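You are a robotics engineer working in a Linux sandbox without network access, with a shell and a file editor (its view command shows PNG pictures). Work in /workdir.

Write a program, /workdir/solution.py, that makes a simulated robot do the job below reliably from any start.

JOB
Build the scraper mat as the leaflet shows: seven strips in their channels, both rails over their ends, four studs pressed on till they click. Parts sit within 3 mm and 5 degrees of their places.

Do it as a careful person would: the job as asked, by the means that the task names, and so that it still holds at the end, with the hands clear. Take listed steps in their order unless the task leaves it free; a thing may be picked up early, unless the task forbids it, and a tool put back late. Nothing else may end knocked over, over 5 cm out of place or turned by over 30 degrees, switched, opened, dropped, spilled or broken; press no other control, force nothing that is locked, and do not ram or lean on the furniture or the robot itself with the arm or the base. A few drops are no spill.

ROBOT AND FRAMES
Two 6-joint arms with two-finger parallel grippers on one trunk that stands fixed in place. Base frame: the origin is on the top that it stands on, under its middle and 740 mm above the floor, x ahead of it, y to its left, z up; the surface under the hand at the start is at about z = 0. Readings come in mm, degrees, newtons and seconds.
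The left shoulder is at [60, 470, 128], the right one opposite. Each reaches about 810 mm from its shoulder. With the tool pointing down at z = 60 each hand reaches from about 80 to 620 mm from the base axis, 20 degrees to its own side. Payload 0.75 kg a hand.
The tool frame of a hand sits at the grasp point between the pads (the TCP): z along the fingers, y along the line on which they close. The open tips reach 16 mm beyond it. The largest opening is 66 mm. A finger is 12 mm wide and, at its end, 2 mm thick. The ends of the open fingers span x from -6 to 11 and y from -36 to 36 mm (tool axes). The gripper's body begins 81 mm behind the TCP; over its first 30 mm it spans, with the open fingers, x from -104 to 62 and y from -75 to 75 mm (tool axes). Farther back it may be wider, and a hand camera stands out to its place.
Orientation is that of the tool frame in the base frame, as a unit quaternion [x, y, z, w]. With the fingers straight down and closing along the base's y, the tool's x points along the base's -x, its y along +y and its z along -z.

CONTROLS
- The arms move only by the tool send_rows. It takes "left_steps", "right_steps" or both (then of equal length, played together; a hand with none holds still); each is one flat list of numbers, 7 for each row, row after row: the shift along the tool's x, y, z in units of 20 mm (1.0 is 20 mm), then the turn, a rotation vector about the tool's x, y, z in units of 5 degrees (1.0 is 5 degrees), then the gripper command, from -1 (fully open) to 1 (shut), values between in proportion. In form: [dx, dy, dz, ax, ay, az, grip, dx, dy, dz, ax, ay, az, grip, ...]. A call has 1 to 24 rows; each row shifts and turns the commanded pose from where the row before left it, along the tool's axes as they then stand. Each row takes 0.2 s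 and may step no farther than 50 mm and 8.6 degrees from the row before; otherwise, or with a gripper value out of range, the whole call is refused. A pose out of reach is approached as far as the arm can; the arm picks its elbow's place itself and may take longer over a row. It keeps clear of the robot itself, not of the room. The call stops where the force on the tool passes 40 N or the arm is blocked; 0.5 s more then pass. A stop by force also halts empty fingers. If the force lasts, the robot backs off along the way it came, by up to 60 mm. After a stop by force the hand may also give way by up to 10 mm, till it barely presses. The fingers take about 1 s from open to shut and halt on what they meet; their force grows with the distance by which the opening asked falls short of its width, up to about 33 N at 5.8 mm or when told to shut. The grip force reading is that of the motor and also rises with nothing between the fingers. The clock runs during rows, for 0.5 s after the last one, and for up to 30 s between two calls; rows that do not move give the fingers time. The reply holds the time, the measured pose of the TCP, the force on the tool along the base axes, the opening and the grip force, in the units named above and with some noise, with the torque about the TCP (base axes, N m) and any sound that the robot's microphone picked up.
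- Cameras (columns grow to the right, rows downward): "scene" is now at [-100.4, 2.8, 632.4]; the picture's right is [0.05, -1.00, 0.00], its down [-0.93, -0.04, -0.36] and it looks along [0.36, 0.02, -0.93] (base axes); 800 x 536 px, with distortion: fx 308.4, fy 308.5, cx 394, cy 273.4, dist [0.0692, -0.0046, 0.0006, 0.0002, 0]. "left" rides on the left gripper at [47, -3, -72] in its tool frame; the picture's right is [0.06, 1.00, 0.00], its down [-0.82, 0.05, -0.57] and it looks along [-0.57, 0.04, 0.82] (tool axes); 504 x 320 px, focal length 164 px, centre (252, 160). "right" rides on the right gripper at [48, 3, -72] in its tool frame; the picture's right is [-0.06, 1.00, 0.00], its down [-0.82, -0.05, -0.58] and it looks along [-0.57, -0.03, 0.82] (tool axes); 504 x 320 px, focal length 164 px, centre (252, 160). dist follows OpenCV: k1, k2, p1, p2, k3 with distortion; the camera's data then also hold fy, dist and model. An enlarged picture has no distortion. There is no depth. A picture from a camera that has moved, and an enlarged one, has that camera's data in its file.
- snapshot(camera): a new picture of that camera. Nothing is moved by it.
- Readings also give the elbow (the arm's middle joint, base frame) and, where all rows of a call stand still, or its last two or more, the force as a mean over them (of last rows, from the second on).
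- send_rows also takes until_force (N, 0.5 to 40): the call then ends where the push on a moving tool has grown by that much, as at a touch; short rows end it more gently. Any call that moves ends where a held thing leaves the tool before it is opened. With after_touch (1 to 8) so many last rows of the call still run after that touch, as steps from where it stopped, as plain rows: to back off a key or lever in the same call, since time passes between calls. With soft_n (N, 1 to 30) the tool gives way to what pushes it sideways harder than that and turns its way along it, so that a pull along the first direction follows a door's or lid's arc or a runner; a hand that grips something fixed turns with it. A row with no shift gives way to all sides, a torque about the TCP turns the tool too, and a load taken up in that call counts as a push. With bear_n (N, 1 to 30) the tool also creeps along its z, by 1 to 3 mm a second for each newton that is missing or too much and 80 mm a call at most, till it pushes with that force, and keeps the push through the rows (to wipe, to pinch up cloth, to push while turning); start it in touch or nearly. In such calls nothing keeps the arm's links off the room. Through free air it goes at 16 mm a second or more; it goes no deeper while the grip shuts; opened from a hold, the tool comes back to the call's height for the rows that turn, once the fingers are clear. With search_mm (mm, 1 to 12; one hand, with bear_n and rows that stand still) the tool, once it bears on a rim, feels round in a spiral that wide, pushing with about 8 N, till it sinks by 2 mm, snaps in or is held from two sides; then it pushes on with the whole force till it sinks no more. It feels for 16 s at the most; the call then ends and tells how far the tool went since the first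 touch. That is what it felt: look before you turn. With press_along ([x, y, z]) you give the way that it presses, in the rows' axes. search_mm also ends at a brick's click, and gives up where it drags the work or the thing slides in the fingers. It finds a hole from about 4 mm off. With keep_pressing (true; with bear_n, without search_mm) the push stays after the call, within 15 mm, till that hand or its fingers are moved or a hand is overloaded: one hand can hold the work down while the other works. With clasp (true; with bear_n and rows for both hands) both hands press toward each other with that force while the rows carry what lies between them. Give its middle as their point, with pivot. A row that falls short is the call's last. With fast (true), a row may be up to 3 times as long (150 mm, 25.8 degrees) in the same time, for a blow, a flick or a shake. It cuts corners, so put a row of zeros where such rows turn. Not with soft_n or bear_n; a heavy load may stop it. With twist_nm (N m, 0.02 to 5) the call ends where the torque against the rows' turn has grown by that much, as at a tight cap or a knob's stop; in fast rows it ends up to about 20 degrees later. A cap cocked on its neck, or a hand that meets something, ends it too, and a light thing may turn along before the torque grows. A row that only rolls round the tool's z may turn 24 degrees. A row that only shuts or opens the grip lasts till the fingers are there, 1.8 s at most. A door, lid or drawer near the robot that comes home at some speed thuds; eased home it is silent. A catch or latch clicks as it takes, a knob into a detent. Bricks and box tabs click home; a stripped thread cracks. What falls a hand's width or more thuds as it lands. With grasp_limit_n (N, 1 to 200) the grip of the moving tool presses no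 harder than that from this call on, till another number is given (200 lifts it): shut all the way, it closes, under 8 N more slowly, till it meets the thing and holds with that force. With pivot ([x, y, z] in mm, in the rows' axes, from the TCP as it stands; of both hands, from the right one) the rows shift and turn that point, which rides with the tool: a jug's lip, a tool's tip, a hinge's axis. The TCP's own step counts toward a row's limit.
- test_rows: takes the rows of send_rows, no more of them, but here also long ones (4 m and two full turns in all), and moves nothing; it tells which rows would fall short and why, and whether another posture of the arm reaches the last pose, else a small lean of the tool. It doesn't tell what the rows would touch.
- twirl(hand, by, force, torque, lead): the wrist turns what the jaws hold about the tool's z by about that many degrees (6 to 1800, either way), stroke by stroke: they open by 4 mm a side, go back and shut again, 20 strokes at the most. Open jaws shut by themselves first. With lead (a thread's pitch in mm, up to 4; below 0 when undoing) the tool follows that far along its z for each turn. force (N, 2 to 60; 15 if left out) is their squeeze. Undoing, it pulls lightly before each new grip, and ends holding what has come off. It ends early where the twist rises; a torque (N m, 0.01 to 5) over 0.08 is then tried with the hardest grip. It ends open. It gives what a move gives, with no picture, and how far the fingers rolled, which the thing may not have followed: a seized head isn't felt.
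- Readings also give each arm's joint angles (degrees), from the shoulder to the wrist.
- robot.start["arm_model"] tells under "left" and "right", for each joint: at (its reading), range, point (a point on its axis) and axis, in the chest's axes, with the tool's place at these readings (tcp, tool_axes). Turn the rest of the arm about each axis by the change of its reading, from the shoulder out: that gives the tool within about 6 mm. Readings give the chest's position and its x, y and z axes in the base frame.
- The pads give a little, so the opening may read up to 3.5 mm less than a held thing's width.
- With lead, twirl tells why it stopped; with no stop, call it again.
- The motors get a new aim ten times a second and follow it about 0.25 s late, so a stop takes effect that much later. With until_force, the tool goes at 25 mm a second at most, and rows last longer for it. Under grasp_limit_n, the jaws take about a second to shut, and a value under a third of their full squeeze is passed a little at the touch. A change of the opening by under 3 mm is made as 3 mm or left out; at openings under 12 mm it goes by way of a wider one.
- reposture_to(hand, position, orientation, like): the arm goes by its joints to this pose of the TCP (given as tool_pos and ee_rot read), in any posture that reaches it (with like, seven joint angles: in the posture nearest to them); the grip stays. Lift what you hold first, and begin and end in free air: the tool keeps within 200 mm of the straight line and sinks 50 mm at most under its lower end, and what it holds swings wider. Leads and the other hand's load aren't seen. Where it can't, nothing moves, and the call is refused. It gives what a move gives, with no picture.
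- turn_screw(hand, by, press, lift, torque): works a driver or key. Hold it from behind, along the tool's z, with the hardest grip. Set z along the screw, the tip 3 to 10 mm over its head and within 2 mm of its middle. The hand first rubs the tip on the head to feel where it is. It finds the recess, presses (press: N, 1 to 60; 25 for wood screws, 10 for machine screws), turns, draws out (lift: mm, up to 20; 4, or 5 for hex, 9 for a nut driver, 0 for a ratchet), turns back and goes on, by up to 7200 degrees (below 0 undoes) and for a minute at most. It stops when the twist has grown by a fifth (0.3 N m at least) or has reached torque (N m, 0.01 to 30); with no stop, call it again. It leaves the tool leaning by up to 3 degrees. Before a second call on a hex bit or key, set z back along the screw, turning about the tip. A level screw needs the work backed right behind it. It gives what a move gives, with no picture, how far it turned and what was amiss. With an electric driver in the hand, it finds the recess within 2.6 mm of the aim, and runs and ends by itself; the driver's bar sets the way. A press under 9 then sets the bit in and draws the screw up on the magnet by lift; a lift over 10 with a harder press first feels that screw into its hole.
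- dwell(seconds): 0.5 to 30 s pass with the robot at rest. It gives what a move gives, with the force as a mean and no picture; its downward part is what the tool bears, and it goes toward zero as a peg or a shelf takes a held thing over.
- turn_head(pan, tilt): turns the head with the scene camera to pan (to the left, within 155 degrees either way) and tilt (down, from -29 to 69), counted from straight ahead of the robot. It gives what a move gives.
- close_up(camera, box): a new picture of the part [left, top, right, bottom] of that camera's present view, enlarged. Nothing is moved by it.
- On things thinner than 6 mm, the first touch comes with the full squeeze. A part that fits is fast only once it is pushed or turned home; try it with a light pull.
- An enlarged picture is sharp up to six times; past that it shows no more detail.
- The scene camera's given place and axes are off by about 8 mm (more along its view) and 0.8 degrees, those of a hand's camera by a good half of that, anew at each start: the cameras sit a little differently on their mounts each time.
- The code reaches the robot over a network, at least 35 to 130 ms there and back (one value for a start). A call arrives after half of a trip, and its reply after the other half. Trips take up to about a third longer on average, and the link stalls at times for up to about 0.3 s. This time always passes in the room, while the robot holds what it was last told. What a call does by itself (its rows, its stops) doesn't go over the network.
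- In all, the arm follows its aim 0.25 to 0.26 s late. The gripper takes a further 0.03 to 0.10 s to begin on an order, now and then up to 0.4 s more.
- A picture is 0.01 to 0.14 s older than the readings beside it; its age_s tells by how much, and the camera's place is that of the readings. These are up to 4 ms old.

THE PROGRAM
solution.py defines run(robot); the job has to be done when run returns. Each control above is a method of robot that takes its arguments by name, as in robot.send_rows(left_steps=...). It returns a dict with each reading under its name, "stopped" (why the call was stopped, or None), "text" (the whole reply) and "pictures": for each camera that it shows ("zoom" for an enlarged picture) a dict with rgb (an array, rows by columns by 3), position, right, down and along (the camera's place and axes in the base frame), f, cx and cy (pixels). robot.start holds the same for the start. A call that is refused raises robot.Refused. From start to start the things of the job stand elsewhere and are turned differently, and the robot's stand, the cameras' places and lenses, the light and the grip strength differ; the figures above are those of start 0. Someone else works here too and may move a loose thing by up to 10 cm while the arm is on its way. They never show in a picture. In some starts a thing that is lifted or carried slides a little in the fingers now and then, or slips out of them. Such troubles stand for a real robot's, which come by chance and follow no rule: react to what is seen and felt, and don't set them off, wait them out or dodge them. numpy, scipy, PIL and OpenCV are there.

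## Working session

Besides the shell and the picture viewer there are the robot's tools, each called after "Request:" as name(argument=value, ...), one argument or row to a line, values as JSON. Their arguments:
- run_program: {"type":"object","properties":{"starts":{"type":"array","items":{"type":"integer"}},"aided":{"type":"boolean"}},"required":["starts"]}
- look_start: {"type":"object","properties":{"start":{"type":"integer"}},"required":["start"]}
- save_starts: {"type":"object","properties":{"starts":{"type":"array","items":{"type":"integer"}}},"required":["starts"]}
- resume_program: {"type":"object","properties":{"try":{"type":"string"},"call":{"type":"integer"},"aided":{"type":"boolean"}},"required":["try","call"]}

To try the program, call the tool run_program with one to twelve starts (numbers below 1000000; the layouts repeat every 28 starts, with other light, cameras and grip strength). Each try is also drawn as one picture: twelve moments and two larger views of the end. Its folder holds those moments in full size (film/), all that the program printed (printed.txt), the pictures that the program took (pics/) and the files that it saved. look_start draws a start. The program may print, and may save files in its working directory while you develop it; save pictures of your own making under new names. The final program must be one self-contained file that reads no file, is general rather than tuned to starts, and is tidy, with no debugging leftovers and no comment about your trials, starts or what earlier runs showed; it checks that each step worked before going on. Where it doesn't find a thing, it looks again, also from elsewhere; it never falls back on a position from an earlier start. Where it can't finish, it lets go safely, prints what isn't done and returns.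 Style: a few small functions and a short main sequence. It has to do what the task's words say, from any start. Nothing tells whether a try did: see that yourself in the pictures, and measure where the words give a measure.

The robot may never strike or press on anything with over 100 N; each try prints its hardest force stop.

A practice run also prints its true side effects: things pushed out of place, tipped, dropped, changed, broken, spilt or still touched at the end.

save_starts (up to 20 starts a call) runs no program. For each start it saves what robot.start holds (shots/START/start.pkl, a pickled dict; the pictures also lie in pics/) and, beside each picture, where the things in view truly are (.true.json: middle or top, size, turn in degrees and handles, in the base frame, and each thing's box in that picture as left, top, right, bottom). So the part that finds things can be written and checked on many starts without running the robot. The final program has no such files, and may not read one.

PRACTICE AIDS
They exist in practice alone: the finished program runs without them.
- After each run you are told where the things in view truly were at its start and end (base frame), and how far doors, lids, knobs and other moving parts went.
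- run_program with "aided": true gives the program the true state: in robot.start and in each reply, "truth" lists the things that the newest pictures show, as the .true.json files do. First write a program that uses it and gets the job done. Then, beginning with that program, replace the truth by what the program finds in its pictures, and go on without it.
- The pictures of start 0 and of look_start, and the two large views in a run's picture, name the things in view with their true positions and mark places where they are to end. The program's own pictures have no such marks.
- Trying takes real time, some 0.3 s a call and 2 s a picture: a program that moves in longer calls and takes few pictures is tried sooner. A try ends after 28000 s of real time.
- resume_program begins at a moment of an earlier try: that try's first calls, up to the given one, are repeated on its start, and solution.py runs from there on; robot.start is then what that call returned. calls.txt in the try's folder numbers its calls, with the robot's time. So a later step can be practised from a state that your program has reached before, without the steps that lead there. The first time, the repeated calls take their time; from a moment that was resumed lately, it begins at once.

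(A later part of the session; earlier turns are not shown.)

```bash
cd /workdir && cat src/c_arm.py src/d_plan.py
```

```text
# ---------------------------------------------------------------- arms

JOINTS = [0, 1, 3, 4, 5, 6]
TIPS = pose(4, 0, 16)                                   # the hand's frame in the tool's
FULL_SPAN = 598                                         # from shoulder to wrist, with some bend left
RAISED = pose(z=50)                                     # how high above its place a part is carried
SAG = np.array([0, 1.3, 0.3, 0, 0, 0])                  # how far each joint hangs below its command
PLAY = np.array([0.14, 1.03, 0.33, 0.1, 0.14, 0.1])     # how far friction holds each joint back
GIVE = np.array([0, 0.0124, 0.0145, 0.03, 0.03, 0])     # how soft the joints are
BODY = np.array([(x, side * y, z) for side in (1, -1) for x, y, z in (
    *((x, y, z) for x, y in ((-108, 35), (58, 35), (-35, 75), (35, 75)) for z in (-97, -127)),
    (15, 58, -48), (-15, 58, -48), (20, 30, -40), (-20, 30, -40), (55, 10, -80))])
UNKNOWN = np.diag(np.square([2, 2, 2, 3, 3, 3, 2, 2, 2, 0.4, 0.4, 0.4, 10, 10, 2, 0.25, 0.25, 0.8] + [0] * 6))
BLUR = np.diag(np.square([0.2, 0.2, 0.2, 0.06, 0.06, 0.06]))      # what a picture can't resolve
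SLIDE = np.diag(np.square([1.5, 0.1, 0.6, 0.2, 1.5, 0.1]))        # how a part may shift in the fingers


class Trouble(Exception):
    """A step has not worked."""


def carried(T):
    """Takes a small move along a frame's axes to the same move along its parent's."""
    R = T[:3, :3]
    return np.block([[R, np.cross(T[:3, 3], R.T).T * np.pi / 180], [np.zeros((3, 3)), R]])


class Arm:
    """One arm. Its poses are those of the hand as the hand's camera finds it, not as it reads."""

    def __init__(self, robot, side):
        self.robot, self.side, self.readings = robot, side, robot.start
        model, chest = robot.start["arm_model"][side], np.array(robot.start["chest position"])
        self.zero, self.range, points, axes = (np.array(model[k])[JOINTS] for k in ("at", "range", "point", "axis"))
        self.points, self.axes = points + chest, axes / norm(axes, axis=1, keepdims=True)
        self.rest = frame(model["tool_axes"], model["tcp"] + chest)
        self.shoulder = self.points[1]
        self.home = pose(300, self.shoulder[1], 280) @ DOWN
        self.mount = inv(self.tool(self.joints) @ TIPS) @ View(robot.start["pictures"][side]).given
        self.error = np.zeros(18)       # of the joints' zeros, of the hand on the wrist, of the arm's stand
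        self.doubt = UNKNOWN.copy()     # of these, and of the held part's pose in the fingers
        self.sag, self.slack = SAG, np.zeros(6)
        self.plan, self.aim = self.joints, None
        self.opening, self.clicked = 66.0, False
        self.held = self.grip = self.source = None      # the part, its pose in the hand, and where it lay
        self.seed = self.solve(self.home, self.plan)

    @property
    def joints(self):
        return np.array(self.readings[self.side + "_joint angles"])[JOINTS]

    @property
    def gap(self):
        return self.readings[self.side + "_finger_gap"]

    def tool(self, q, rates=False):
        """The tool's pose at these joint readings, and if asked how each joint moves it."""
        T, screws = np.eye(4), []
        for axis, point, angle in zip(self.axes, self.points, np.radians(q - self.zero)):
            screws.append([T[:3, :3] @ axis, apply(T, point)])
            step = np.eye(4)
            step[:3, :3] = cv2.Rodrigues(axis * angle)[0]
            step[:3, 3] = point - step[:3, :3] @ point
            T = T @ step
        T = T @ self.rest
        axes, points = np.transpose(screws, (1, 0, 2))
        return (T, carried(inv(T)) @ np.c_[np.cross(points, axes) * np.pi / 180, axes].T) if rates else T

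    def hand(self, q=None):
        q = self.joints if q is None else q
        return pose(*self.error[12:]) @ self.tool(q + self.error[:6]) @ TIPS @ pose(*self.error[6:12])

    def aims(self, hand):
        """For a pose of the hand, or a stack of them: the model's tool pose, and the way from shoulder to wrist."""
        tool = inv(pose(*self.error[12:])) @ hand @ inv(TIPS @ pose(*self.error[6:12]))
        return tool, (tool @ (0, 0, -200, 1))[..., :3] - self.shoulder

    def solve(self, hand, q):
        """The joint readings, near q, that put the hand at this pose, or as near as a bent elbow allows."""
        wanted, span = self.aims(hand)
        wanted, q = pose(*span * min(0, FULL_SPAN / norm(span) - 1)) @ wanted, q + self.error[:6]
        for _ in range(60):
            T, rates = self.tool(q, True)
            step = np.linalg.solve(rates.T @ rates + 1e-4 * np.eye(6), rates.T @ six(inv(T) @ wanted))
            q = q + step * min(1, 12 / abs(step).max())
            if abs(step).max() < 0.01:
                break
        q[5] = (q[5] + 180) % 360 - 180
        return q - self.error[:6]

    def strain(self, hand):
        """How awkward this pose is for the joints; infinite where they can't take it."""
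        q = self.solve(hand, self.seed)
        spare = min(*(q - self.range[:, 0]), *(self.range[:, 1] - q), q[4] - 15)
        return (q[5] / 100) ** 2 if spare > 8 else np.inf

    def command(self, q):
        """The pose to command for these joint readings: each joint is led by its sag and its play."""
        lead = self.slack * PLAY - self.sag
        lead[1] += (0.23 * self.slack[1] - 0.47) * (norm(self.tool(q)[:2, 3] - self.shoulder[:2]) - 450) / 150
        return self.tool(q + lead)

    def call(self, control, **arguments):
        """Has the robot move; where it stops, the plan is taken back to where the arm is."""
        try:
            self.readings = control(**arguments)
        except self.robot.Refused as refusal:
            raise Trouble(f"refused: {refusal}") from None
        self.clicked |= any(sound in self.readings["text"].partition("heard")[2] for sound in ("snap", "click"))
        if self.held:
            self.held.pose = self.hand() @ self.grip
        if self.readings["stopped"]:
            self.plan, self.aim, self.sag, self.slack = self.joints, self.tool(self.joints), SAG, np.zeros(6)
            raise Trouble(self.readings["stopped"])

    def anchor(self, hand):
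        """Goes there by the joints, which also sets the commanded pose afresh."""
        plan = self.solve(hand, self.plan)
        aim = self.command(plan)
        self.call(self.robot.reposture_to, hand=self.side, position=aim[:3, 3].tolist(),
                  orientation=Rotation.from_matrix(aim[:3, :3]).as_quat().tolist())
        self.plan, self.aim = plan, aim
        self.settle()

    def send(self, path):
        """Takes the arm through these joint readings: a row for each, or more where one would be too long."""
        rows = []
        for q in path:
            self.slack, self.plan = np.clip(self.slack + (q - self.plan) / 0.04, -1, 1), q
            start, way = self.aim, six(inv(self.aim) @ self.command(q))
            for share in np.linspace(0, 1, int(max(norm(way[:3]) / 48, norm(way[3:]) / 8.4)) + 2)[1:]:
                aim = start @ pose(*share * way)
                rows.append([*(six(inv(self.aim) @ aim) / [20, 20, 20, 5, 5, 5]).tolist(), 1 - self.opening / 33])
                self.aim = aim
        for i in range(0, len(rows), 24):
            self.call(self.robot.send_rows, **{self.side + "_steps": sum(rows[i:i + 24], [])})

    def bulk(self):
        """Points of the hand and of the part in it."""
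        part = apply(self.grip, outline(self.held.kind)[::7, :3]) if self.held else np.zeros((1, 3))
        return np.vstack([BODY, part])

    def path(self, poses, step):
        """The joint readings along straight lines through these poses; where the hand tilts on the way, it rises."""
        path, bulk = [self.plan], self.bulk()
        for hand in poses:
            first, last = path[-1], self.solve(hand, path[-1])
            start = self.hand(first)
            way, lowest = six(inv(start) @ hand), [apply(T, bulk)[:, 2].min() for T in (start, hand)]
            count = int(max(norm(way[:3]) / step, norm(way[3:]) / min(5, step / 2), abs(last - first).max() / 5) + 1)
            for share in np.arange(1, count + 1) / count:
                share += 0.3 * (share * share * (3 - 2 * share) - share)
                q = first + share * (last - first)
                between = self.hand(q)
                between[:3, 3] = start[:3, 3] + share * (hand[:3, 3] - start[:3, 3])
                between[2, 3] += max(0, np.interp(share, (0, 1), lowest) - apply(between, bulk)[:, 2].min())
                path.append(self.solve(between, q))
        return path[1:]

    def move(self, *poses, step=22):
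        way = six(inv(self.hand(self.plan)) @ poses[-1])
        self.doubt += UNKNOWN * min(0.01, norm(way * [1, 1, 1, 2, 2, 2]) / 30000)
        self.send(self.path(poses, step))

    def travel(self, goal, things):
        """Goes to a pose above the work by the route that keeps best clear of the tall things."""
        bulk, tall = self.bulk(), [thing for thing in things if thing.kind in ("robot", "leaflet")]
        start, routes = self.hand(self.plan), [[goal]]
        for x, y in ((280, 0.5), (340, 0.7)):
            hubs = [frame(T[:3, :3].T, (x, y * self.shoulder[1], min(start[2, 3], goal[2, 3]))) for T in (start, goal)]
            routes += [[hubs[0], goal], [hubs[1], goal], [*hubs, goal]]

        def risk(route):
            rooms = [clearance(apply(self.hand(q), bulk), tall).min() for q in self.path(route, 22)]
            return len(rooms) + np.square(np.maximum(0, 35 - np.array(rooms))).sum() / 10

        self.move(*min(routes, key=risk))
        self.settle()

    def push(self, base, newtons):
        """Presses straight down: each joint is led from its place by as much as that force bends it."""
        T, rates = self.tool(base, True)
        goal = base - newtons * GIVE * (T[2, :3] @ rates[:3])
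        count = int(abs(goal - self.plan).max() / (0.15 if newtons else 0.6)) + 1
        self.send(np.linspace(self.plan, goal, count + 1)[1:])

    def withdraw(self):
        """Rises from wherever a mishap or a hard push has left the arm, and starts its commands afresh."""
        hand, self.sag = self.hand(), SAG
        self.move(pose(z=max(10, 85 - hand[2, 3])) @ hand, step=10)
        self.anchor(self.hand())

    def parked(self):
        return norm(self.hand()[:3, 3] - self.home[:3, 3]) < 60

    def settle(self):
        """In free air: takes the place where the arm has come to rest as that of its command."""
        self.sag = np.clip(self.sag + self.joints - self.plan, SAG - 3, SAG + 3)
        self.plan = self.joints

    def reach(self, hand, within=1.0, step=22):
        """Goes to a pose in free air and corrects till it is there."""
        for _ in range(5):
            self.move(hand, step=step)
            if self.readings[self.side + "_force"][2] > 16 and self.hand()[2, 3] > hand[2, 3] + 3:
                raise Trouble("something is in the way")
            self.settle()
            miss = norm(six(inv(hand) @ self.hand()) * [1, 1, 1, 1, 1.5, 1.5])
            if miss < within:
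                break
        if miss > 10:
            raise Trouble("the arm doesn't get there")

    def fingers(self, opening):
        self.opening = opening
        self.send([self.plan])

    def take(self, thing, hold, width):
        """Shuts the fingers, which centres the thing and sets it straight between them, and lifts it."""
        opening, holding = self.opening, False
        with suppress(Trouble):
            self.fingers(0)
            holding = -4 < self.gap - width < 3
        if not holding:
            self.fingers(opening)
            raise Trouble("the grasp has missed")
        self.grip = pose(*six(inv(self.hand()) @ thing.pose @ hold) * [1, 0, 1, 0, 1, 0]) @ inv(hold)
        self.held, self.source = thing, self.hand() @ self.grip
        self.doubt[18:], self.doubt[:, 18:] = 0, 0
        self.doubt[18:, 18:] = 0.3 ** 2 * np.eye(6)
        self.rise()

    def rise(self):
        """Goes up. Open fingers first back out, the flatter the more one of them lies under the other."""
        hand = self.hand()
        clear = pose(*-20 * abs(hand[2, 1]) * hand[:2, 2]) @ hand @ pose(z=-20) if self.opening else pose(z=20) @ hand
        self.move(clear, pose(z=30) @ clear, step=10)
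        self.settle()

    def let_go(self):
        self.held, self.plan, self.slack = None, self.joints, np.zeros(6)
        self.fingers(self.gap + 10)
        self.settle()
        self.rise()

    def view(self, enlarged=False):
        box = [126, 90, 378, 250] if enlarged else [0, 0, 504, 320]
        return self.attach(View(self.robot.close_up(camera=self.side, box=box)["pictures"]["zoom"]))

    def attach(self, view):
        """Puts the hand's picture, and the part in the hand, where the hand is now known to be."""
        hand = self.hand()
        view.pose, view.solids = hand @ self.mount, [(hand, solid) for solid in finger_solids(self.gap)]
        if self.held:
            self.held.pose = hand @ self.grip
        return view

    def solids(self):
        return [(self.hand(), solid) for solid in finger_solids(self.gap) + [block(83, 75, -200, -85, (-25, 0))]]

    def find_fingers(self):
        """Measures how the camera sits on the hand, from pictures of the fingers at several openings."""
        for turn in (0, 40, -40):
            self.anchor(self.home @ pose(rz=turn))
            mount, sightings = self.mount, []
            for opening in (66, 38, 14):
                self.fingers(opening)
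                view, edges = self.view(True), finger_edges(self.gap)
                view.pose = mount
                sightings.append((view, edges[view.shows(edges[:, :3])]))
            for _ in range(2):
                move, match, _ = align(sightings, np.eye(4), np.array([5, 5, 5, 0.4, 0.4, 0.4]), 300)
                mount = inv(move) @ mount
                for view, _ in sightings:
                    view.pose = mount
            if match.min() > 0.6:
                self.mount = mount
                return
        raise Trouble(f"the {self.side} camera doesn't show the fingers")

    def rates(self):
        """How the errors move the hand along its own axes."""
        joints = carried(inv(TIPS)) @ self.tool(self.joints + self.error[:6], True)[1]
        return np.hstack([joints, np.eye(6), carried(inv(self.hand())), np.zeros((6, 6))])

    def learn(self, view, edges, pivot, rates, tries):
        """One step of a Kalman filter on the errors; rates tell how they move the edges about the pivot."""
        doubt = rates @ self.doubt @ rates.T + BLUR
        spread = 1.5 * np.sqrt(np.diag(doubt)) + [1, 1, 1, 0.3, 0.3, 0.3]
        move, match, firm = align([(view, edges)], pivot, spread, tries)
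        shift = six(inv(pivot) @ move @ pivot)
        if match.mean() < 0.5 or abs(shift / spread).max() > 4:
            return np.zeros(2)
        told = firm - np.diag(1 / spread ** 2)
        gain = self.doubt @ rates.T @ inv(told @ doubt + np.eye(6))
        change = gain @ firm @ shift
        self.error, self.doubt = self.error + change[:18], self.doubt - gain @ told @ rates @ self.doubt
        if self.held:
            self.grip = self.grip @ pose(*change[18:])
        return match

    def look(self, marks, others):
        """Finds the hand's true pose from the things in its picture. Gives the picture."""
        view = self.view()
        self.doubt[6:12, 6:12] += BLUR
        for tries in (200 if self.error.any() else 2000, 1):        # the first look searches widely
            edges = view.edges(marks, others)
            if len(edges) > 10 and not self.learn(view, edges, self.hand(), -self.rates(), tries).any():
                self.doubt += 0.05 * UNKNOWN
                raise Trouble("the hand's camera doesn't show what it should")
            self.attach(view)
        return view

    def watch_part(self, view, above, others):
        """Finds how the part now sits in the fingers, in the hand's picture and in one from above."""
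        for slide, enough in ((SLIDE, 0.6), (16 * SLIDE, 0.48)):
            self.doubt[18:, 18:] += carried(inv(self.grip)) @ slide @ carried(inv(self.grip)).T
            matches = []
            for picture in (view, above):
                above.solids = self.solids()
                rates = np.eye(6, 24, 18) + (picture is above) * carried(inv(self.grip)) @ self.rates()
                matches.append(self.learn(picture, picture.edges([self.held], others), self.held.pose, rates, 100))
                self.attach(view)
            if np.max(matches, 0).min() > enough:
                return
        raise Trouble("the part doesn't show in the fingers")


# ---------------------------------------------------------------- planning

RELAY = 5.0         # the cost of laying a part down on the way
SPOTS = np.array([pose(x, y, rz=turn) for x in range(110, 480, 20) for y in range(-520, 521, 20)
                  for turn in range(0, 180, 30)])


@dataclass
class Carry:
    """An arm takes a thing from where it lies to a goal."""
    cost: float
    arm: Arm = None
    thing: Thing = None
    hold: np.ndarray = None         # the hand's pose in the thing's frame
    approach: np.ndarray = None     # and before it grips, when it may tilt to keep off a wall
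    goal: np.ndarray = None


@cache
def grasps(kind):
    """Ways to hold a part, the plainest first: their cost, the hand's pose about the middle, and the approach."""
    tilts = (0, 8, -8, 15, -15, 30, -30) if kind in STRIPS else (0,)
    shifts = (0,) if kind == "stud" else (0, 18, -18)
    tips = {"rail": -0.5, "stud": -1}.get(kind, 1)
    options = []
    for lean, tilt, x, shallow in product((0, 12, -12, 24, -24, 34, -34, 44), tilts, shifts, (0, 1)):
        height = tips + shallow * SIZES[kind][2] / 4 + abs(lean) / 20       # a leaning tip's corner reaches lower
        options.append((2 * (lean / 22) ** 2 + (tilt / 8) ** 2 + (x / 8) ** 2 + 3 * shallow,
                        *(pose(x, 0, height, rx=roll) @ pose(ry=lean) @ DOWN for roll in (0, tilt))))
    return sorted(options, key=lambda option: option[0])


def ways_round(thing):
    """The turns about the vertical after which the thing can be taken alike."""
    step = 180 if thing.kind != "stud" else 90 if thing.quarters() else 30
    return np.array([pose(rz=turn) for turn in range(0, 360, step)])


def width(kind, hold):
    return SIZES[kind][2 if abs(hold[2, 1]) > 0.7 else 1]


def finger_room(hand, opening, things):
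    backs = [(x * (5 + 0.37 * h), y * (opening / 2 + 1.4 + 0.43 * h), -h)
             for x, y, h in product((1, -1), (1, -1), (0, 10, 20))]
    return clearance(apply(hand, backs), things).min(-1)


def cheapest(carries):
    return min(carries, key=lambda carry: carry.cost)


class Planner:
    """Chooses the arm, the grasp and the goal of a carry. In later attempts a whim makes it try other ones."""

    def __init__(self, arms, things, attempt):
        self.arms, self.things = arms, things
        self.whim, self.chance = np.clip(attempt - 1, 0, 6), np.random.default_rng(attempt)

    def easiest(self, arm, hands, opening, things, costs=0, limit=np.inf):
        """Of these poses of the hand, the cost and the number of the least awkward one to come down to."""
        spans = arm.aims(RAISED @ hands)[1]
        spare, off_shoulder = FULL_SPAN - norm(spans, axis=1), norm(spans[:, :2], axis=1)
        if spare.max() < 0:
            return np.inf, 0
        body = apply(hands, BODY)
        room = np.minimum(clearance(body, things), body[..., 2] + 3).min(1)
        lacks = np.maximum(0, [(55 - spare) / 18, (195 - off_shoulder) / 10, (30 - room) / 10,
                               (3 - finger_room(hands, opening, things)) / 4])
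        costs = costs + np.square(lacks).sum(0) + self.whim * self.chance.random(len(hands))
        costs[(spare < 0) | (room < 8)] = np.inf
        best = np.inf, 0
        for i in np.argsort(costs)[:40]:
            if costs[i] < min(best[0], limit):
                best = min(best, (costs[i] + arm.strain(hands[i]), i))
        return best

    def carry(self, thing, goals, costs=0, without=None):
        """The best carry of the thing to one of these poses, which have these costs."""
        others = [other for other in self.things if other not in (thing, without)]
        best, frames = Carry(np.inf), thing.stance() @ ways_round(thing)
        for (cost, grasp, approach), arm in product(grasps(thing.kind), self.arms):
            if cost > 0.7 * best.cost:
                break
            for turned in frames:
                opening = width(thing.kind, turned @ grasp) + 10
                hand = thing.pose @ turned @ approach
                taking = cost + self.easiest(arm, hand[None], opening, others, limit=best.cost - cost)[0]
                if taking < best.cost:
                    placing, i = self.easiest(arm, goals @ turned @ grasp, opening, others, costs, best.cost - taking)
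                    carry = Carry(taking + placing, arm, thing, turned @ grasp, turned @ approach, goals[i])
                    best = cheapest([best, carry])
        return best

    def free_spots(self, thing):
        """The places on the table where the thing has room, and how much."""
        length, breadth, _ = SIZES[thing.kind]
        axis = np.linspace((breadth - length, 0, 6), (length - breadth, 0, 6), 11) / 2
        room = clearance(apply(SPOTS, axis), besides(thing, self.things)).min(1) - breadth / 2
        return SPOTS[room > 10], room[room > 10]

    def righting(self, thing):
        """Lays a toppled part down so far turned that it tips back by a quarter turn; failing that, just as it is."""
        spots, room = (values[::7] for values in self.free_spots(thing))
        spots, room = np.vstack([spots, spots @ pose(rz=180)]), np.r_[room, room]
        costs = norm(spots[:, :2, 3] - thing.pose[:2, 3], axis=1) / 150 + (np.maximum(0, 40 - room) / 12) ** 2
        tipped = pose(z=11, ry=70) if thing.kind == "stud" else pose(z=19, rx=48 * np.sign(thing.quarters()))
        turns = ways_round(thing) if abs(thing.quarters()) == 2 else [pose()]
        carry = cheapest(self.carry(thing, spots @ tipped @ turn @ inv(thing.stance()), costs) for turn in turns)
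        if carry.cost > 5 * RELAY:
            plain = self.carry(thing, spots @ pose(z=11) @ inv(thing.stance()), costs + 4 * RELAY)
            carry = cheapest([carry, plain])
        return carry

    def relays(self, thing, goals):
        """Carries to spots between the arms from where the goals are easier to reach, at the cost of both legs."""
        spots, room = self.free_spots(thing)
        chosen = []
        for spot in spots[np.argsort(norm(spots[:, :2, 3] - (130, 0), axis=1) / 10 - np.minimum(room, 35))]:
            if len(chosen) < 3 and all(norm(spot[:2, 3] - other[:2, 3]) > 50 for other in chosen):
                chosen.append(spot)
                first = self.carry(thing, spot @ ways_round(thing))
                first.cost = max(first.cost, self.carry(Thing(thing.kind, spot), goals, without=thing).cost) + RELAY
                yield first

    def next_carry(self, parts, place):
        """The best carry of one of these parts toward the place."""
        if parts[0].quarters():
            carries = [self.righting(parts[0])]
        else:
            goals = place @ ways_round(parts[0])
            carries = [self.carry(part, goals) for part in parts]
            if cheapest(carries).cost > RELAY:
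                carries += [carry for part in parts for carry in self.relays(part, goals)]
        if cheapest(carries).cost == np.inf:
            raise Trouble("no arm reaches it")
        return cheapest(carries)
```

```bash
cd /workdir && cat src/e_job.py
```

```text
# ---------------------------------------------------------------- the job

COUNTS = {"leaflet": 1, "green": 1, "red": 2, "brush": 2, "grey": 2, "rail": 2, "stud": 4}
ATTEMPTS = 20       # moves for one step, counting those that hand a part over or set it upright
PECKS = [pose(x, y) for x, y in ((0, 0), (0, 0), (1, 0), (-0.5, 0.9), (-0.5, -0.9))]


@dataclass(eq=False)
class Step:
    """A part and its place on the bed."""
    kind: str
    place: np.ndarray
    done: bool = False
    clicked: bool = False
    coaxed: int = 0


def layers():
    """The leaflet's steps: the strips from the middle outward, the rails, the studs."""
    return ([Step(STRIPS[abs(k)], pose(0, PITCH * k, CHANNEL_FLOOR)) for k in (0, 1, -1, 2, -2, 3, -3)],
            [Step("rail", pose(x, 0, BED_TOP, rz=90)) for x in (PIN_X, -PIN_X)],
            [Step("stud", pose(x, y, RAIL_TOP + 1)) for x, y in PINS])


class Scene:
    """What is known of the table."""

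    def __init__(self, robot):
        self.head, self.stand = Head(robot), Thing("robot", pose())
        self.fitted, self.loose = {}, []
        self.handled = self.before = None       # the part last taken, and the table before this step
        for pan, tilt in ((0, 60), (0, 50), (20, 60), (-20, 60)):
            self.head.turn(pan, tilt)
            self.bed = self.head.find_bed()
            if self.bed:
                return
        raise Trouble("the bed isn't to be seen")

    @property
    def mat(self):
        return [self.bed, *self.fitted.values()]

    @property
    def things(self):
        return self.mat + self.loose + [self.stand]

    def marks(self, arm):
        """What the hand can take its bearings from."""
        return self.mat + [t for t in self.loose if t.kind in SIZES and t is not arm.held and not t.askew_in]

    def put_bed(self, place):
        self.bed.pose = place
        for step, part in self.fitted.items():
            part.pose = place @ step.place

    def follow_bed(self, arm=None, within=2):
        """The bed isn't fixed: finds it again near its place. Gives the picture, and whether that shows it."""
        view, seen = self.head.close_up(self.bed), Thing("bed", self.bed.pose)
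        view.solids = arm.solids() if arm else []
        shown = refit(seen, [view], self.things, sliding(seen, within), 20 * within).mean() > 0.6
        if shown:
            self.put_bed(seen.pose)
        return view, shown

    def view_bed(self):
        """A picture of the bed, wherever it now is."""
        view, shown = self.follow_bed()
        for place in [] if shown else [self.bed.pose] + candidates(self.head.view(), "bed", []):
            if not shown:
                self.put_bed(place)
                view, shown = self.follow_bed(within=8)[0], self.follow_bed()[1]
        if not shown:
            raise Trouble("the bed isn't to be seen")
        return view

    def shows_in_place(self, step):
        """Whether the step's part sits in its place; it then belongs to the mat."""
        self.fitted.pop(step, None)
        self.loose = besides(self.handled, self.loose)
        square = [thing for thing in self.loose if not thing.askew_in]
        view, part = self.view_bed(), Thing(step.kind, self.bed.pose @ step.place)
        if lies_there(part, view, self.mat + square, 2.5):
            self.fitted[step], self.loose, self.handled, self.before = part, square, None, None
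        elif self.missing(step.kind) and refit(part, [view], self.things, tumbling(part, 3)).min() > 0.85:
            self.loose.append(Thing(step.kind, part.pose, view))
        return step in self.fitted

    def missing(self, kind):
        return COUNTS[kind] - sum(thing.kind == kind for thing in self.things)

    def find(self, kind, view, closer, before=None):
        if self.missing(kind):
            places = candidates(view, kind, self.things, before)
            if before and self.handled:
                places.insert(1, level(self.handled.pose))
            self.loose += search(view, places, closer, kind, self.missing(kind), self.things)

    def survey(self, wanted):
        """Checks where the loose things lie, and searches for the missing ones."""
        whole = self.head.view()
        self.before = self.before or whole
        self.loose = [thing for thing in self.loose if lies_there(thing, whole, self.things, 3)]
        for kind in COUNTS:
            if kind != wanted or not self.handled:
                self.find(kind, whole, self.head.close_up)
        self.find(wanted, whole, self.head.close_up, self.before)


def park(scene, arms):
    for arm in arms:
        if not arm.parked():
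            arm.travel(arm.home, scene.things)


def look_round(scene, arms, kind):
    """Searches from elsewhere: with each hand's camera, and past the arms while they stand differently."""
    missing = scene.missing(kind)
    for arm in arms:
        side = np.sign(arm.shoulder[1])
        for x, y, turn in ((340, 150, -20), (420, 430, 10), (260, 620, 60), (190, 230, -100)):
            hand = pose(x, side * y, 130, rz=side * turn) @ DOWN
            if scene.missing(kind) == missing and clearance(apply(hand, BODY), scene.things).min() > 25:
                arm.travel(hand, scene.things)
                scene.find(kind, scene.head.view(), scene.head.close_up, scene.before)
                with suppress(Trouble):
                    view = arm.look(scene.marks(arm), scene.things)
                    scene.find(kind, view, lambda thing: view, view)
        park(scene, arms)


def aim_at(scene, arm, thing):
    """Finds the hand's place, and that of the thing under it."""
    view = arm.look(scene.marks(arm) + [thing] * bool(thing.askew_in), scene.things)
    views, spread = ([view, thing.askew_in], tumbling(thing, 3)) if thing.askew_in else ([view], sliding(thing, 2))
    match = refit(thing, views, scene.things, spread)
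    if match.mean() < 0.8:
        _, share, seen = recognise(view, thing.kind, level(thing.pose @ thing.stance()), besides(thing, scene.things))
        if share > 0.9 and norm(six(inv(thing.pose) @ seen.pose)[3:]) < 25:
            thing.pose, match = seen.pose, (share, share)
        elif share > 0.9 and abs(seen.quarters()) != abs(thing.quarters()):
            thing.pose, thing.askew_in = seen.pose, seen.askew_in
            raise Trouble("it lies another way up")
    if match[0] < 0.33 or match[1] < 0.5:
        raise Trouble("it is no longer there")


def pick(scene, carry):
    arm, thing, approach = carry.arm, carry.thing, carry.approach
    between = width(thing.kind, carry.hold)
    room = finger_room(thing.pose @ approach, between + 11, besides(thing, scene.things))
    arm.opening = between + 11 + np.clip(room - 4, 0, 10)
    arm.travel(pose(z=62) @ thing.pose @ approach, scene.things)
    aim_at(scene, arm, thing)
    arm.reach(pose(z=9) @ thing.pose @ approach @ pose(z=-8), 2.5)
    aim_at(scene, arm, thing)
    scene.handled = thing
    arm.reach(thing.pose @ approach, 1.5, 5)
    arm.take(thing, carry.hold, between)


def put_down(scene, arm, spot):
    arm.travel(RAISED @ spot @ inv(arm.grip), scene.things)
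    with suppress(Trouble):
        arm.watch_part(arm.look(scene.marks(arm), scene.things), scene.head.close_up(arm.held), scene.things)
    arm.reach(pose(z=8) @ spot @ inv(arm.grip), 3, 10)
    arm.move(pose(z=-2) @ spot @ inv(arm.grip), step=4)
    arm.let_go()


def sight(scene, arm, bed_hidden=False):
    """Measures afresh where the bed, the hand and the part in it are."""
    above, _ = scene.follow_bed(arm)
    arm.watch_part(arm.view() if bed_hidden else arm.look(scene.mat, scene.things), above, scene.things)


def lay_strip(scene, arm, place, turn):
    """Sets one corner into the channel, slides it against the walls, lays the strip flat and eases it back."""
    side = np.sign(arm.shoulder[1])

    def at(end, wall, depth, pitch, roll):
        corner = pose(115.8 - end, side * (12.6 - wall), BED_TOP - CHANNEL_FLOOR - depth)
        tilted = corner @ pose(ry=pitch) @ pose(rx=-side * roll) @ pose(-115, -side * 12, 0)
        return scene.bed.pose @ place @ tilted @ turn @ inv(arm.grip)

    arm.reach(at(6, 5, -10, 3, 12), 2, 10)
    sight(scene, arm)
    arm.reach(at(6, 5, -6, 3, 12), 1.2)
    for stage in ((6, 5, 7.5, 3, 12), (-3, 5, 8, 3, 12), (-3, 5, 7, 0, 12), (-2, -2.5, 7, 0, 12),
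                  (-1, -1.5, 8, 0, 0), (3.5, 0, 8, 0, 0)):
        arm.move(at(*stage), step=4)


def thread_on(scene, arm, place, turn):
    """Lowers a rail or a stud over the pins; where it comes to stand on them, lifts it and aims again."""
    def at(height, shift=pose()):
        return pose(z=height - place[2, 3]) @ scene.bed.pose @ place @ shift @ turn @ inv(arm.grip)

    for shift in PECKS:
        arm.reach(at(PIN_TOP + 10), 2, 6)
        for within in (1, 0.8):
            sight(scene, arm, arm.held.kind == "rail")
            arm.reach(at(PIN_TOP + 3, shift), within)
        arm.move(at(PIN_TOP - 3, shift), step=2)
        arm.move(at(18, shift), step=3)
        if arm.held.pose[2, 3] < 23.2 and norm((arm.held.pose - scene.bed.pose @ place)[:2, 3]) < 2.7:
            return
    raise Trouble("it doesn't go over the pins")


def fit(scene, carry, step):
    """Carries a part to its place on the bed and fits it there."""
    arm, turn = carry.arm, inv(scene.bed.pose @ step.place) @ carry.goal
    inward = 0.4 * (scene.bed.pose[:2, 3] - carry.goal[:2, 3]) * (step.kind == "rail")      # for a good view
    arm.travel(pose(*inward) @ RAISED @ carry.goal @ inv(arm.grip), scene.things)
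    sight(scene, arm)
    arm.clicked = False
    (lay_strip if step.kind in STRIPS else thread_on)(scene, arm, step.place, turn)
    arm.let_go()
    step.clicked = arm.clicked


def press(scene, planner, step):
    """Presses a stud with the shut fingertips, harder and harder, till it clicks."""
    stud = scene.fitted[step]
    carry = planner.next_carry([stud], stud.pose)
    arm, hand = carry.arm, carry.goal @ carry.hold
    lean = hand[:2, 2]
    corner = lean * (8 + 4 / max(0.2, norm(lean)))      # leaning tips touch with their rear corner, and give way
    tips = pose(*(stud.pose - hand)[:2, 3] + corner, PIN_TOP + 7 - hand[2, 3]) @ hand
    arm.opening, arm.clicked = 0, False
    arm.travel(pose(z=40) @ tips, scene.things)
    for height in (14, 6):
        arm.look(scene.mat, scene.things)
        arm.reach(pose(z=height) @ tips, height / 6, 10)
    try:
        arm.move(pose(z=-5) @ tips, step=2)
        base = arm.joints
        for newtons in range(10, 44, 3):
            if not arm.clicked:
                arm.push(base, newtons)
        arm.push(base, 0)
    finally:
        step.clicked = arm.clicked
    arm.withdraw()


def raised_end(rail, place):
    """Where one end of a rail still stands on its pin while the other has gone down, if it does."""
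    ends = [place @ pose(x) for x in (PIN_Y, -PIN_Y)]
    holes = apply(rail.pose, [(PIN_Y, 0, 0), (-PIN_Y, 0, 0)])
    low, high = sorted(((holes[norm(holes - end[:3, 3], axis=1).argmin()] - end[:3, 3], end) for end in ends),
                       key=lambda pair: pair[0][2])
    if low[0][2] < 8 and norm(low[0][:2]) < 5 and norm(high[0][:2]) < 8:
        return high[1]


def coax_rail(scene, planner, rail, end):
    """Rocks the raised end of a rail between the open fingers, till it drops over its pin."""
    raised = Thing("rail", pose(z=PIN_TOP - BED_TOP - 1) @ end)
    carry = planner.carry(raised, raised.pose[None], without=rail)
    if not carry.arm:
        raise Trouble("no arm reaches it")
    arm, cage = carry.arm, raised.pose @ carry.hold
    arm.opening, scene.handled = 44, rail
    arm.travel(RAISED @ cage, scene.things)
    arm.look(scene.mat + [rail], scene.things)
    arm.reach(cage, 1.5, 5)
    arm.move(*[cage @ pose(y=y) for y in (10, -10, 0)], step=1.5)
    arm.rise()


def bring(scene, arms, step, attempt):
    """Brings a part one move nearer to its place; one that has fallen comes first."""
    scene.survey(step.kind)
    if scene.missing(step.kind) and (scene.handled or not any(t.kind == step.kind for t in scene.loose)):
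        look_round(scene, arms, step.kind)
    parts = [thing for thing in scene.loose if thing.kind == step.kind]
    parts = [part for part in parts if part.askew_in or part.quarters()][:1] or parts
    if not parts:
        raise Trouble("it isn't to be found")
    planner, place = Planner(arms, scene.things, attempt), scene.bed.pose @ step.place
    end = raised_end(parts[0], place) if step.kind == "rail" else None
    if end is not None and step.coaxed < 2:
        step.coaxed += 1
        return coax_rail(scene, planner, parts[0], end)
    carry, step.coaxed = planner.next_carry(parts, place), 0
    pick(scene, carry)
    if norm(carry.goal[:3, 3] - place[:3, 3]) < 1:
        fit(scene, carry, step)
    else:
        put_down(scene, carry.arm, carry.goal)


def recover(scene, arm):
    """After a mishap: lifts the hand, and lays a part that it still holds back where it came from, or else down."""
    for attempt in range(4):
        with suppress(Trouble):
            if arm.held and (attempt > 1 or arm.gap < 3):
                arm.let_go()
            arm.withdraw()
            if arm.held:
                put_down(scene, arm, arm.source)
            return


def advance(scene, arms, step, attempt):
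    """Makes the step's next move; true once the scene camera shows it done, and a stud has been heard to click."""
    park(scene, arms)
    if step.kind == "stud" and step.clicked:
        scene.fitted[step] = Thing("stud", scene.bed.pose @ step.place)
        return True
    if not scene.shows_in_place(step):
        bring(scene, arms, step, attempt)
    elif step.kind == "stud":
        press(scene, Planner(arms, scene.things, attempt), step)
    else:
        return True
    return False


def do_step(scene, arms, step):
    """Goes on with a step, through mishaps, till it is done; gives whether it is."""
    step.done = False
    for attempt in range(ATTEMPTS):
        try:
            step.done = advance(scene, arms, step, attempt)
        except Trouble as trouble:
            print(f"{step.kind}: {trouble}")
            for arm in arms:
                if not arm.parked():
                    recover(scene, arm)
        if step.done:
            return True
    park(scene, arms)
    return False


def run(robot):
    arms = [Arm(robot, side) for side in ("left", "right")]
    strips, rails, studs = layers()
    try:
        for arm in arms:
            arm.find_fingers()
        scene = Scene(robot)
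        twice = 2 * strips + 2 * rails      # the second round checks each layer before it is covered
        if all(do_step(scene, arms, step) for step in twice):
            for step in studs:
                do_step(scene, arms, step)
    except Trouble as trouble:
        print(trouble)
    left = [step.kind for step in strips + rails + studs if not step.done]
    print("Not done: " + ", ".join(left) if left else "The mat is built.")
```

```bash
cd /workdir && cat dev/rp.py && cat dev/hook.py && cat dev/t8.py && cat dev/t26.py && cat dev/sum.sh
```

```text
import sys;sys.path.insert(0,'/workdir/dev')
from dbg import *
exec(''.join(open(f'/workdir/src/{n}.py').read() for n in('a_geom','b_find','c_arm')))
COL=[(255,0,255),(0,255,255),(255,80,0),(255,80,0),(255,0,0),(0,255,0),(0,0,255),(0,160,255)]
def draw(view,edges,k=1,text=''):
    im=cv2.resize((255*(view.rgb[:,:,::-1]/255.)**.7).astype(np.uint8),None,fx=k,fy=k,interpolation=cv2.INTER_CUBIC)
    if len(edges):
        r,n=probe(view,edges,np.eye(4),5);ok=abs(n[:,10])<1.5
        for (u,v),o in zip(view.project(edges[:,:3]),ok): cv2.circle(im,(int(((u+.5)*k-.5)*16),int(((v+.5)*k-.5)*16)),10 if k==1 else 16,(0,255,0) if o else (255,0,255),-1,cv2.LINE_AA,4)
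    cv2.putText(im,text,(5,im.shape[0]-8),0,.6,(0,255,255));return im
def pic(run,n):
    calls=[int(l.split()[0]) for l in open(run+'/calls.txt') if 'close_up' in l or 'snapshot' in l]
    files=sorted((f for f in glob.glob(f'{run}/pics/*.png') if '/000_' not in f),key=lambda f:int(os.path.basename(f).split('_')[0]))
    return View(load_pic(files[calls.index(n)]))
def things(l): return [Thing(*t[:2]) for t in l]
class R: pass
def arm_at(run,ev):
    s=int(run.split('start')[1].strip('/'))%28
    r=R();r.start=pickle.load(open(f'/workdir/shots/{s}/start.pkl','rb'));a=Arm(r,ev['side'])
    a.readings=dict(a.readings);q=np.zeros(7);q[JOINTS]=ev['q'];a.readings[a.side+'_joint angles']=q;a.readings[a.side+'_finger_gap']=ev['gap']
    a.mount,a.error,a.doubt,a.grip=ev['mount'],ev['error'].copy(),ev['doubt'].copy(),ev['grip'];a.held=ev["held"] and Thing(*ev["held"][:2])
    return a
def events(run): return pickle.load(open(run+'/ev.pkl','rb'))
def show_look(run,call,k=2):
    ev=[e for e in events(run) if e['what']=='look' and e['call']==call-1][0];a=arm_at(run,ev);v=pic(run,call);a.view=lambda:a.attach(v)
    marks=things(ev['marks']);others=marks+things(ev['others'])+([a.held] if a.held else [])
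    try: a.look(marks,others)
    except Trouble: pass
    return draw(v,v.edges(marks,others),k,f'look {call}')
def show_bed(run,call,k=1):
    ev=[e for e in events(run) if e['what']=='watch' and e['call']==call+1][0];a=arm_at(run,ev);v=pic(run,call);v.pose=ev['above'];v.solids=a.solids()
    ts=things(ev['others']);mat=[t for t in ts if t.pose[2,3]>1 or t.kind=='bed']
    return draw(v,v.edges(mat,ts+[a.held]),k,f'bed {call}')
def show_refit(run,call,kind,k=1,n=0,which=0,crop=True):
    ev=[e for e in events(run) if e['what']=='refit' and e['kind']==kind and e['call']==call][n]
    vs=[]
    for c,p,s in ev['views']: v=pic(run,c);v.pose=p;v.solids=s;vs.append(v)
    t=Thing(kind,ev['pose']);others=things(ev['others']);m=refit(t,vs,others,ev['spread'],ev['tries'])
    v=vs[which];e=v.edges([t],others);im=draw(v,e,k)
    if crop and len(e):
        uv=v.project(e[:,:3])*k;a=np.maximum(uv.min(0)-40*k,0).astype(int);b=(uv.max(0)+40*k).astype(int);im=im[a[1]:b[1],a[0]:b[0]].copy()
    cv2.putText(im,f'{run[-3:]} {call} %.2f %.2f'%tuple(m),(5,18),0,.6,(0,255,255));return im


# ======================= development only
import pickle,time as _t,json as _j
np.set_printoptions(precision=1,suppress=True,linewidth=220)
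LOG=[];NPIC=[0];CALL=[0]
def say(*a):
    with open('log.txt','a') as f: print(f'[{CALL[0]}]',*a,file=f)
class Rec:
    def __init__(s,robot): s.robot=robot;s.start=robot.start;s.Refused=robot.Refused
    def __getattr__(s,n):
        def f(**k):
            try: r=getattr(s.robot,n)(**k)
            except Exception as e: say('REFUSED',n,e);raise
            CALL[0]+=1
            if r.get('stopped'): say('STOPPED',r['stopped'])
            for l in r.get('text','').split('\n'):
                if l.strip() and 'joints allow' not in l and 'stops so far' not in l and not l.startswith(('left_','right_','clock','chest','head pan')) and n in('send_rows','dwell','reposture_to'): say('TEXT',l[:300])
            return r
        return f
_vi=View.__init__
def _v(s,*a,**k): _vi(s,*a,**k);s.call=CALL[0]
View.__init__=_v
def trace(name,show,after=None):
    f=globals()[name]
    def g(*a,**k):
        say(name.upper(),*show(*a))
        try: r=f(*a,**k)
        except Trouble as t: say('TROUBLE in',name,t);raise
        if after: say(name.upper(),'->',*after(r,*a))
        return r
    globals()[name]=g
def onbed(sc,t): return six(inv(sc.bed.pose)@t.pose)
def tt(t): return (t.kind,six(t.pose@t.stance()),'q%d'%t.quarters(),'askew' if t.askew_in else '')
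trace('pick',lambda sc,c:(c.arm.side,*tt(c.thing),'cost %.1f'%c.cost,'hold',six(inv(c.thing.stance())@c.approach@DOWN),'goal',six(c.goal)),lambda r,sc,c:(six(c.hold@c.arm.grip),))
trace('sight',lambda *a:(),lambda r,sc,arm,*a:(onbed(sc,arm.held),'grip',six(DOWN@arm.grip)))
trace('put_down',lambda sc,arm,spot:(six(spot),))
trace('lay_strip',lambda *a:(),lambda r,sc,arm,*a:(onbed(sc,arm.held),))
trace('thread_on',lambda *a:(),lambda r,sc,arm,*a:(onbed(sc,arm.held),))
trace('press',lambda *a:(),lambda r,sc,p,st:(st.clicked,))
trace('coax_rail',lambda sc,arms,rail,end:(onbed(sc,rail),end[:3,3]))
trace('recover',lambda *a:())
trace('look_round',lambda *a:(a[2],))
trace('bring',lambda sc,arms,st,n:(st.kind,n))
trace('do_step',lambda sc,arms,st:(st.kind,st.place[:2,3]),lambda r,*a:('ok' if r else 'FAILED',))
_ff=Arm.find_fingers
def _f(s):
    m=s.mount;r=_ff(s);say('FINGERS',s.side,r,six(m@inv(s.mount)));return r
Arm.find_fingers=_f
_push=Arm.push
def _p(s,base,n):
    try: _push(s,base,n)
    finally: say('PUSH',n,np.array(s.readings[s.side+'_force']),s.hand()[:3,3],'CLICK'*s.clicked)
Arm.push=_p
_sip=Scene.shows_in_place
def _si(s,step):
    h=s.handled;r=_sip(s,step);say('SEATED' if h or r else 'empty',step.kind,r);return r
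Scene.shows_in_place=_si
_send=Arm.send
def _s(s,rows,**k):
    try: _send(s,rows,**k)
    finally:
        LOG.append(dict(side=s.side,call=CALL[0],plan=s.plan,q=s.joints,cmd=s.plan-s.sag+s.slack*PLAY,slack=s.slack,F=s.readings[s.side+'_force'],M=s.readings[s.side+'_torque'],rates=s.tool(s.joints,True),hand=s.hand(),held=s.held and s.held.kind))
        d=s.hand()@inv(s.hand(s.plan))
        say(' ',s.side[0],len(rows),'at',s.hand()[:3,3],'off',s.hand()[:3,3]-s.hand(s.plan)[:3,3],six(d)[3:],'dq',np.array2string(s.joints-s.plan,precision=2),'F',np.array(s.readings[s.side+'_force']),'gap',s.gap,s.readings[s.side+'_gripper_force'],'t',s.readings['clock'])
Arm.send=_s
_learn=Arm.learn
def _l(s,view,edges,pivot,rates,tries):
    h=s.hand();g=s.grip;m=_learn(s,view,edges,pivot,rates,tries)
    say('  learn',s.side[0],tries,'match %.2f %.2f'%tuple(m),len(edges),'shift',s.hand()[:3,3]-h[:3,3],np.array2string(six(s.hand()@inv(h))[3:],precision=2),'' if not s.held else six(inv(g)@s.grip))
    return m
Arm.learn=_l
EV=[]
def th(ts): return [(t.kind,t.pose.copy()) for t in ts]
def state(s): return dict(side=s.side,q=s.joints,gap=s.gap,mount=s.mount,error=s.error.copy(),doubt=s.doubt.copy(),grip=s.grip,held=s.held and th([s.held])[0],call=CALL[0])
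_look=Arm.look
def _lk(s,marks,others):
    EV.append(dict(state(s),what='look',marks=th(marks),others=th([t for t in others if t not in marks and t is not s.held])));return _look(s,marks,others)
Arm.look=_lk
_watch=Arm.watch_part
def _w(s,view,above,others):
    EV.append(dict(state(s),what='watch',above=above.pose,others=th([t for t in others if t is not s.held])));return _watch(s,view,above,others)
Arm.watch_part=_w
_refit=refit;QUIET=[0]
def refit(thing,views,others,spread,tries=40):
    T=thing.pose;m=_refit(thing,views,others,spread,tries)
    if QUIET[0]: return m
    say('  refit',thing.kind,'match %.2f %.2f'%tuple(m),'moved',np.array2string(six(inv(T)@thing.pose),precision=2),'at',six(thing.pose))
    EV.append(dict(what='refit',call=CALL[0],kind=thing.kind,pose=T,views=[(v.call,v.pose,v.solids) for v in views],others=th([t for t in others if t is not thing]),spread=spread,tries=tries))
    return m
_rec=recognise
def recognise(view,kind,place,known):
    QUIET[0]=1;r=_rec(view,kind,place,known);QUIET[0]=0
    say('  recognise',kind,six(place)[[0,1,5]],'-> %.1f %.2f'%r[:2],*(tt(r[2]) if r[2] else ()))
    EV.append(dict(what='recognise',call=CALL[0],kind=kind,place=place,view=(view.call,view.pose,view.solids),others=th(known),found=r[2] and r[2].pose))
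    return r
_cand=candidates
def candidates(view,kind,known,before=None):
    r=_cand(view,kind,known,before)
    EV.append(dict(what='candidates',call=CALL[0],kind=kind,view=(view.call,view.pose,view.solids),before=before and (before.call,before.pose),others=th(known),found=r))
    return r
_run=run
def run(robot):
    try: _run(Rec(robot))
    finally: pickle.dump(LOG,open('log.pkl','wb'));pickle.dump(EV,open('ev.pkl','wb'))
import sys,time;sys.path.insert(0,'dev')
from dbg import *
exec(''.join(open(f'src/{n}.py').read() for n in('a_geom','b_find','c_arm','d_plan','e_job')))
class R: pass
def setup(s):
    r=R();r.start=pickle.load(open(f'shots/{s}/start.pkl','rb'));arms=[Arm(r,x) for x in('left','right')]
    things=[Thing(k,pose(x,y,rz=0 if k=='bed' else a)) for k,x,y,a in truth_list(s)]
    bed=[t for t in things if t.kind=='bed'][0]
    lf=[t for t in json.load(open(f'shots/{s}/pics/000_scene.true.json'))['things'] if t['name']=='leaflet']
    things+=[Thing('robot',pose()),Thing('leaflet',pose(*lf[0]['centre'][:2],rz=lf[0]['yaw']+90)@pose(-96.5) if lf else bed.pose@pose(160))]
    return arms,things,bed
def desc(c):
    h=inv(c.thing.stance())@c.approach;z=h[:3,2];lean=np.degrees(np.arccos(min(1,-z[2])))
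    return f"{c.arm.side[0].upper()}{'%.0f'%lean if lean>1 else ''}{'x' if abs(h[0,3])>1 else ''}{'s' if h[2,3]>1.2 else ''}:{c.cost:.0f}"
if __name__=='__main__':
  for s in map(int,sys.argv[1:]):
    arms,things,bed=setup(s);done_=set()
    t0=time.time();out=[]
    for step in sum(layers(),[]):
        kind=step.kind;goal=bed.pose@step.place
        for i in range(3):
            parts=[t for t in things if t.kind==kind and t not in done_]
            try:
                if not parts: raise Trouble
                c=Planner(arms,things,0).next_carry(parts,goal)
            except Trouble: out.append(kind+':NONE');break
            done=c.goal[2,3]>1
            out.append(f"{kind[:3] if i==0 else '+'}"+desc(c)+('' if done else '@%d,%d'%tuple(c.goal[:2,3])));c.thing.pose=c.goal
            if done: done_.add(c.thing);break
    print(s,'%.0fs'%(time.time()-t0),' '.join(out),flush=True)
exec(open('/workdir/dev/rp.py').read())
r=R();r.start=pickle.load(open('/workdir/shots/0/start.pkl','rb'));A={s:Arm(r,s) for s in('left','right')}
rows=[]
for f in sorted(glob.glob('runs/02[0-9]_start*/log.pkl')):
    short={int(l[1:l.index(']')]) for l in open(f.replace('.pkl','.txt')) if 'out of reach' in l}
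    for e in pickle.load(open(f,'rb')):
        a=A[e['side']];T=a.tool(e['q']);w=(T@(0,0,-200,1))[:3]
        if np.hypot(*w[:2])>170: continue
        s=a.shoulder[:2];t=np.clip(-s@(w[:2]-s)/norm(w[:2]-s)**2,0,1);fore=norm(s+t*(w[:2]-s))
        body=apply(T@TIPS,BODY);rows.append((round(fore),round(np.hypot(*w[:2])),round(np.hypot(body[:,0],body[:,1]).min()),w.round().tolist(),f[5:17],e['call'],e['side'],'SHORT'*(e['call'] in short)))
last=None
for x in sorted(rows)[:400]:
    k=(x[4],x[6],x[7],x[0]//8)
    if k not in globals().setdefault('S',set()) and x[0]<112: S.add(k);print(*x)
#!/bin/sh
# summary of runs: sh dev/sum.sh 016
for d in runs/$1_*; do echo "== $d $(grep -c 'DO_STEP -> ok' $d/log.txt)/22 steps, $(tail -1 $d/calls.txt)"; grep -E "TROUBLE in (bring|press)|SEATED .* False|COAX|LOOK_R|REFUSED|heard: [^s]|PICK [lr].*(q[-12]|askew)" $d/log.txt | cut -c1-${2:-125}; done
```

```bash
cd /workdir && grep -n "out of reach" runs/025_start317/log.txt | head -5 | cut -c1-600; grep -l "out of reach" runs/02*/log.txt; cat runs/025_start317/printed.txt | head -40
```

```text
898:[472] TEXT left hand out of reach, approached as far as the arm can: row 16 (row 16: the arm would meet the robot's body; short by 15.0 mm and 6.0 degrees)
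903:[474] TEXT left hand out of reach, approached as far as the arm can: row 1 (row 1: the arm would meet the robot's body; short by 17.0 mm and 7.0 degrees)
905:[475] TEXT left hand out of reach, approached as far as the arm can: row 9 (row 9: the arm would meet the robot's body; short by 15.0 mm and 5.0 degrees)
907:[476] TEXT left hand out of reach, approached as far as the arm can: row 13 (row 13: the arm would meet the robot's body; short by 10.0 mm and 3.0 degrees)
927:[487] TEXT left hand out of reach, approached as far as the arm can: row 15 (row 15: the arm would meet the robot's body; short by 10.0 mm and 4.0 degrees)
runs/025_start317/log.txt
green: the grasp has missed
green: the grasp has missed
stud: the arm doesn't get there
stud: the arm doesn't get there
stud: the arm doesn't get there
stud: the arm doesn't get there
stud: the arm doesn't get there
stud: the arm doesn't get there
The mat is built.
```

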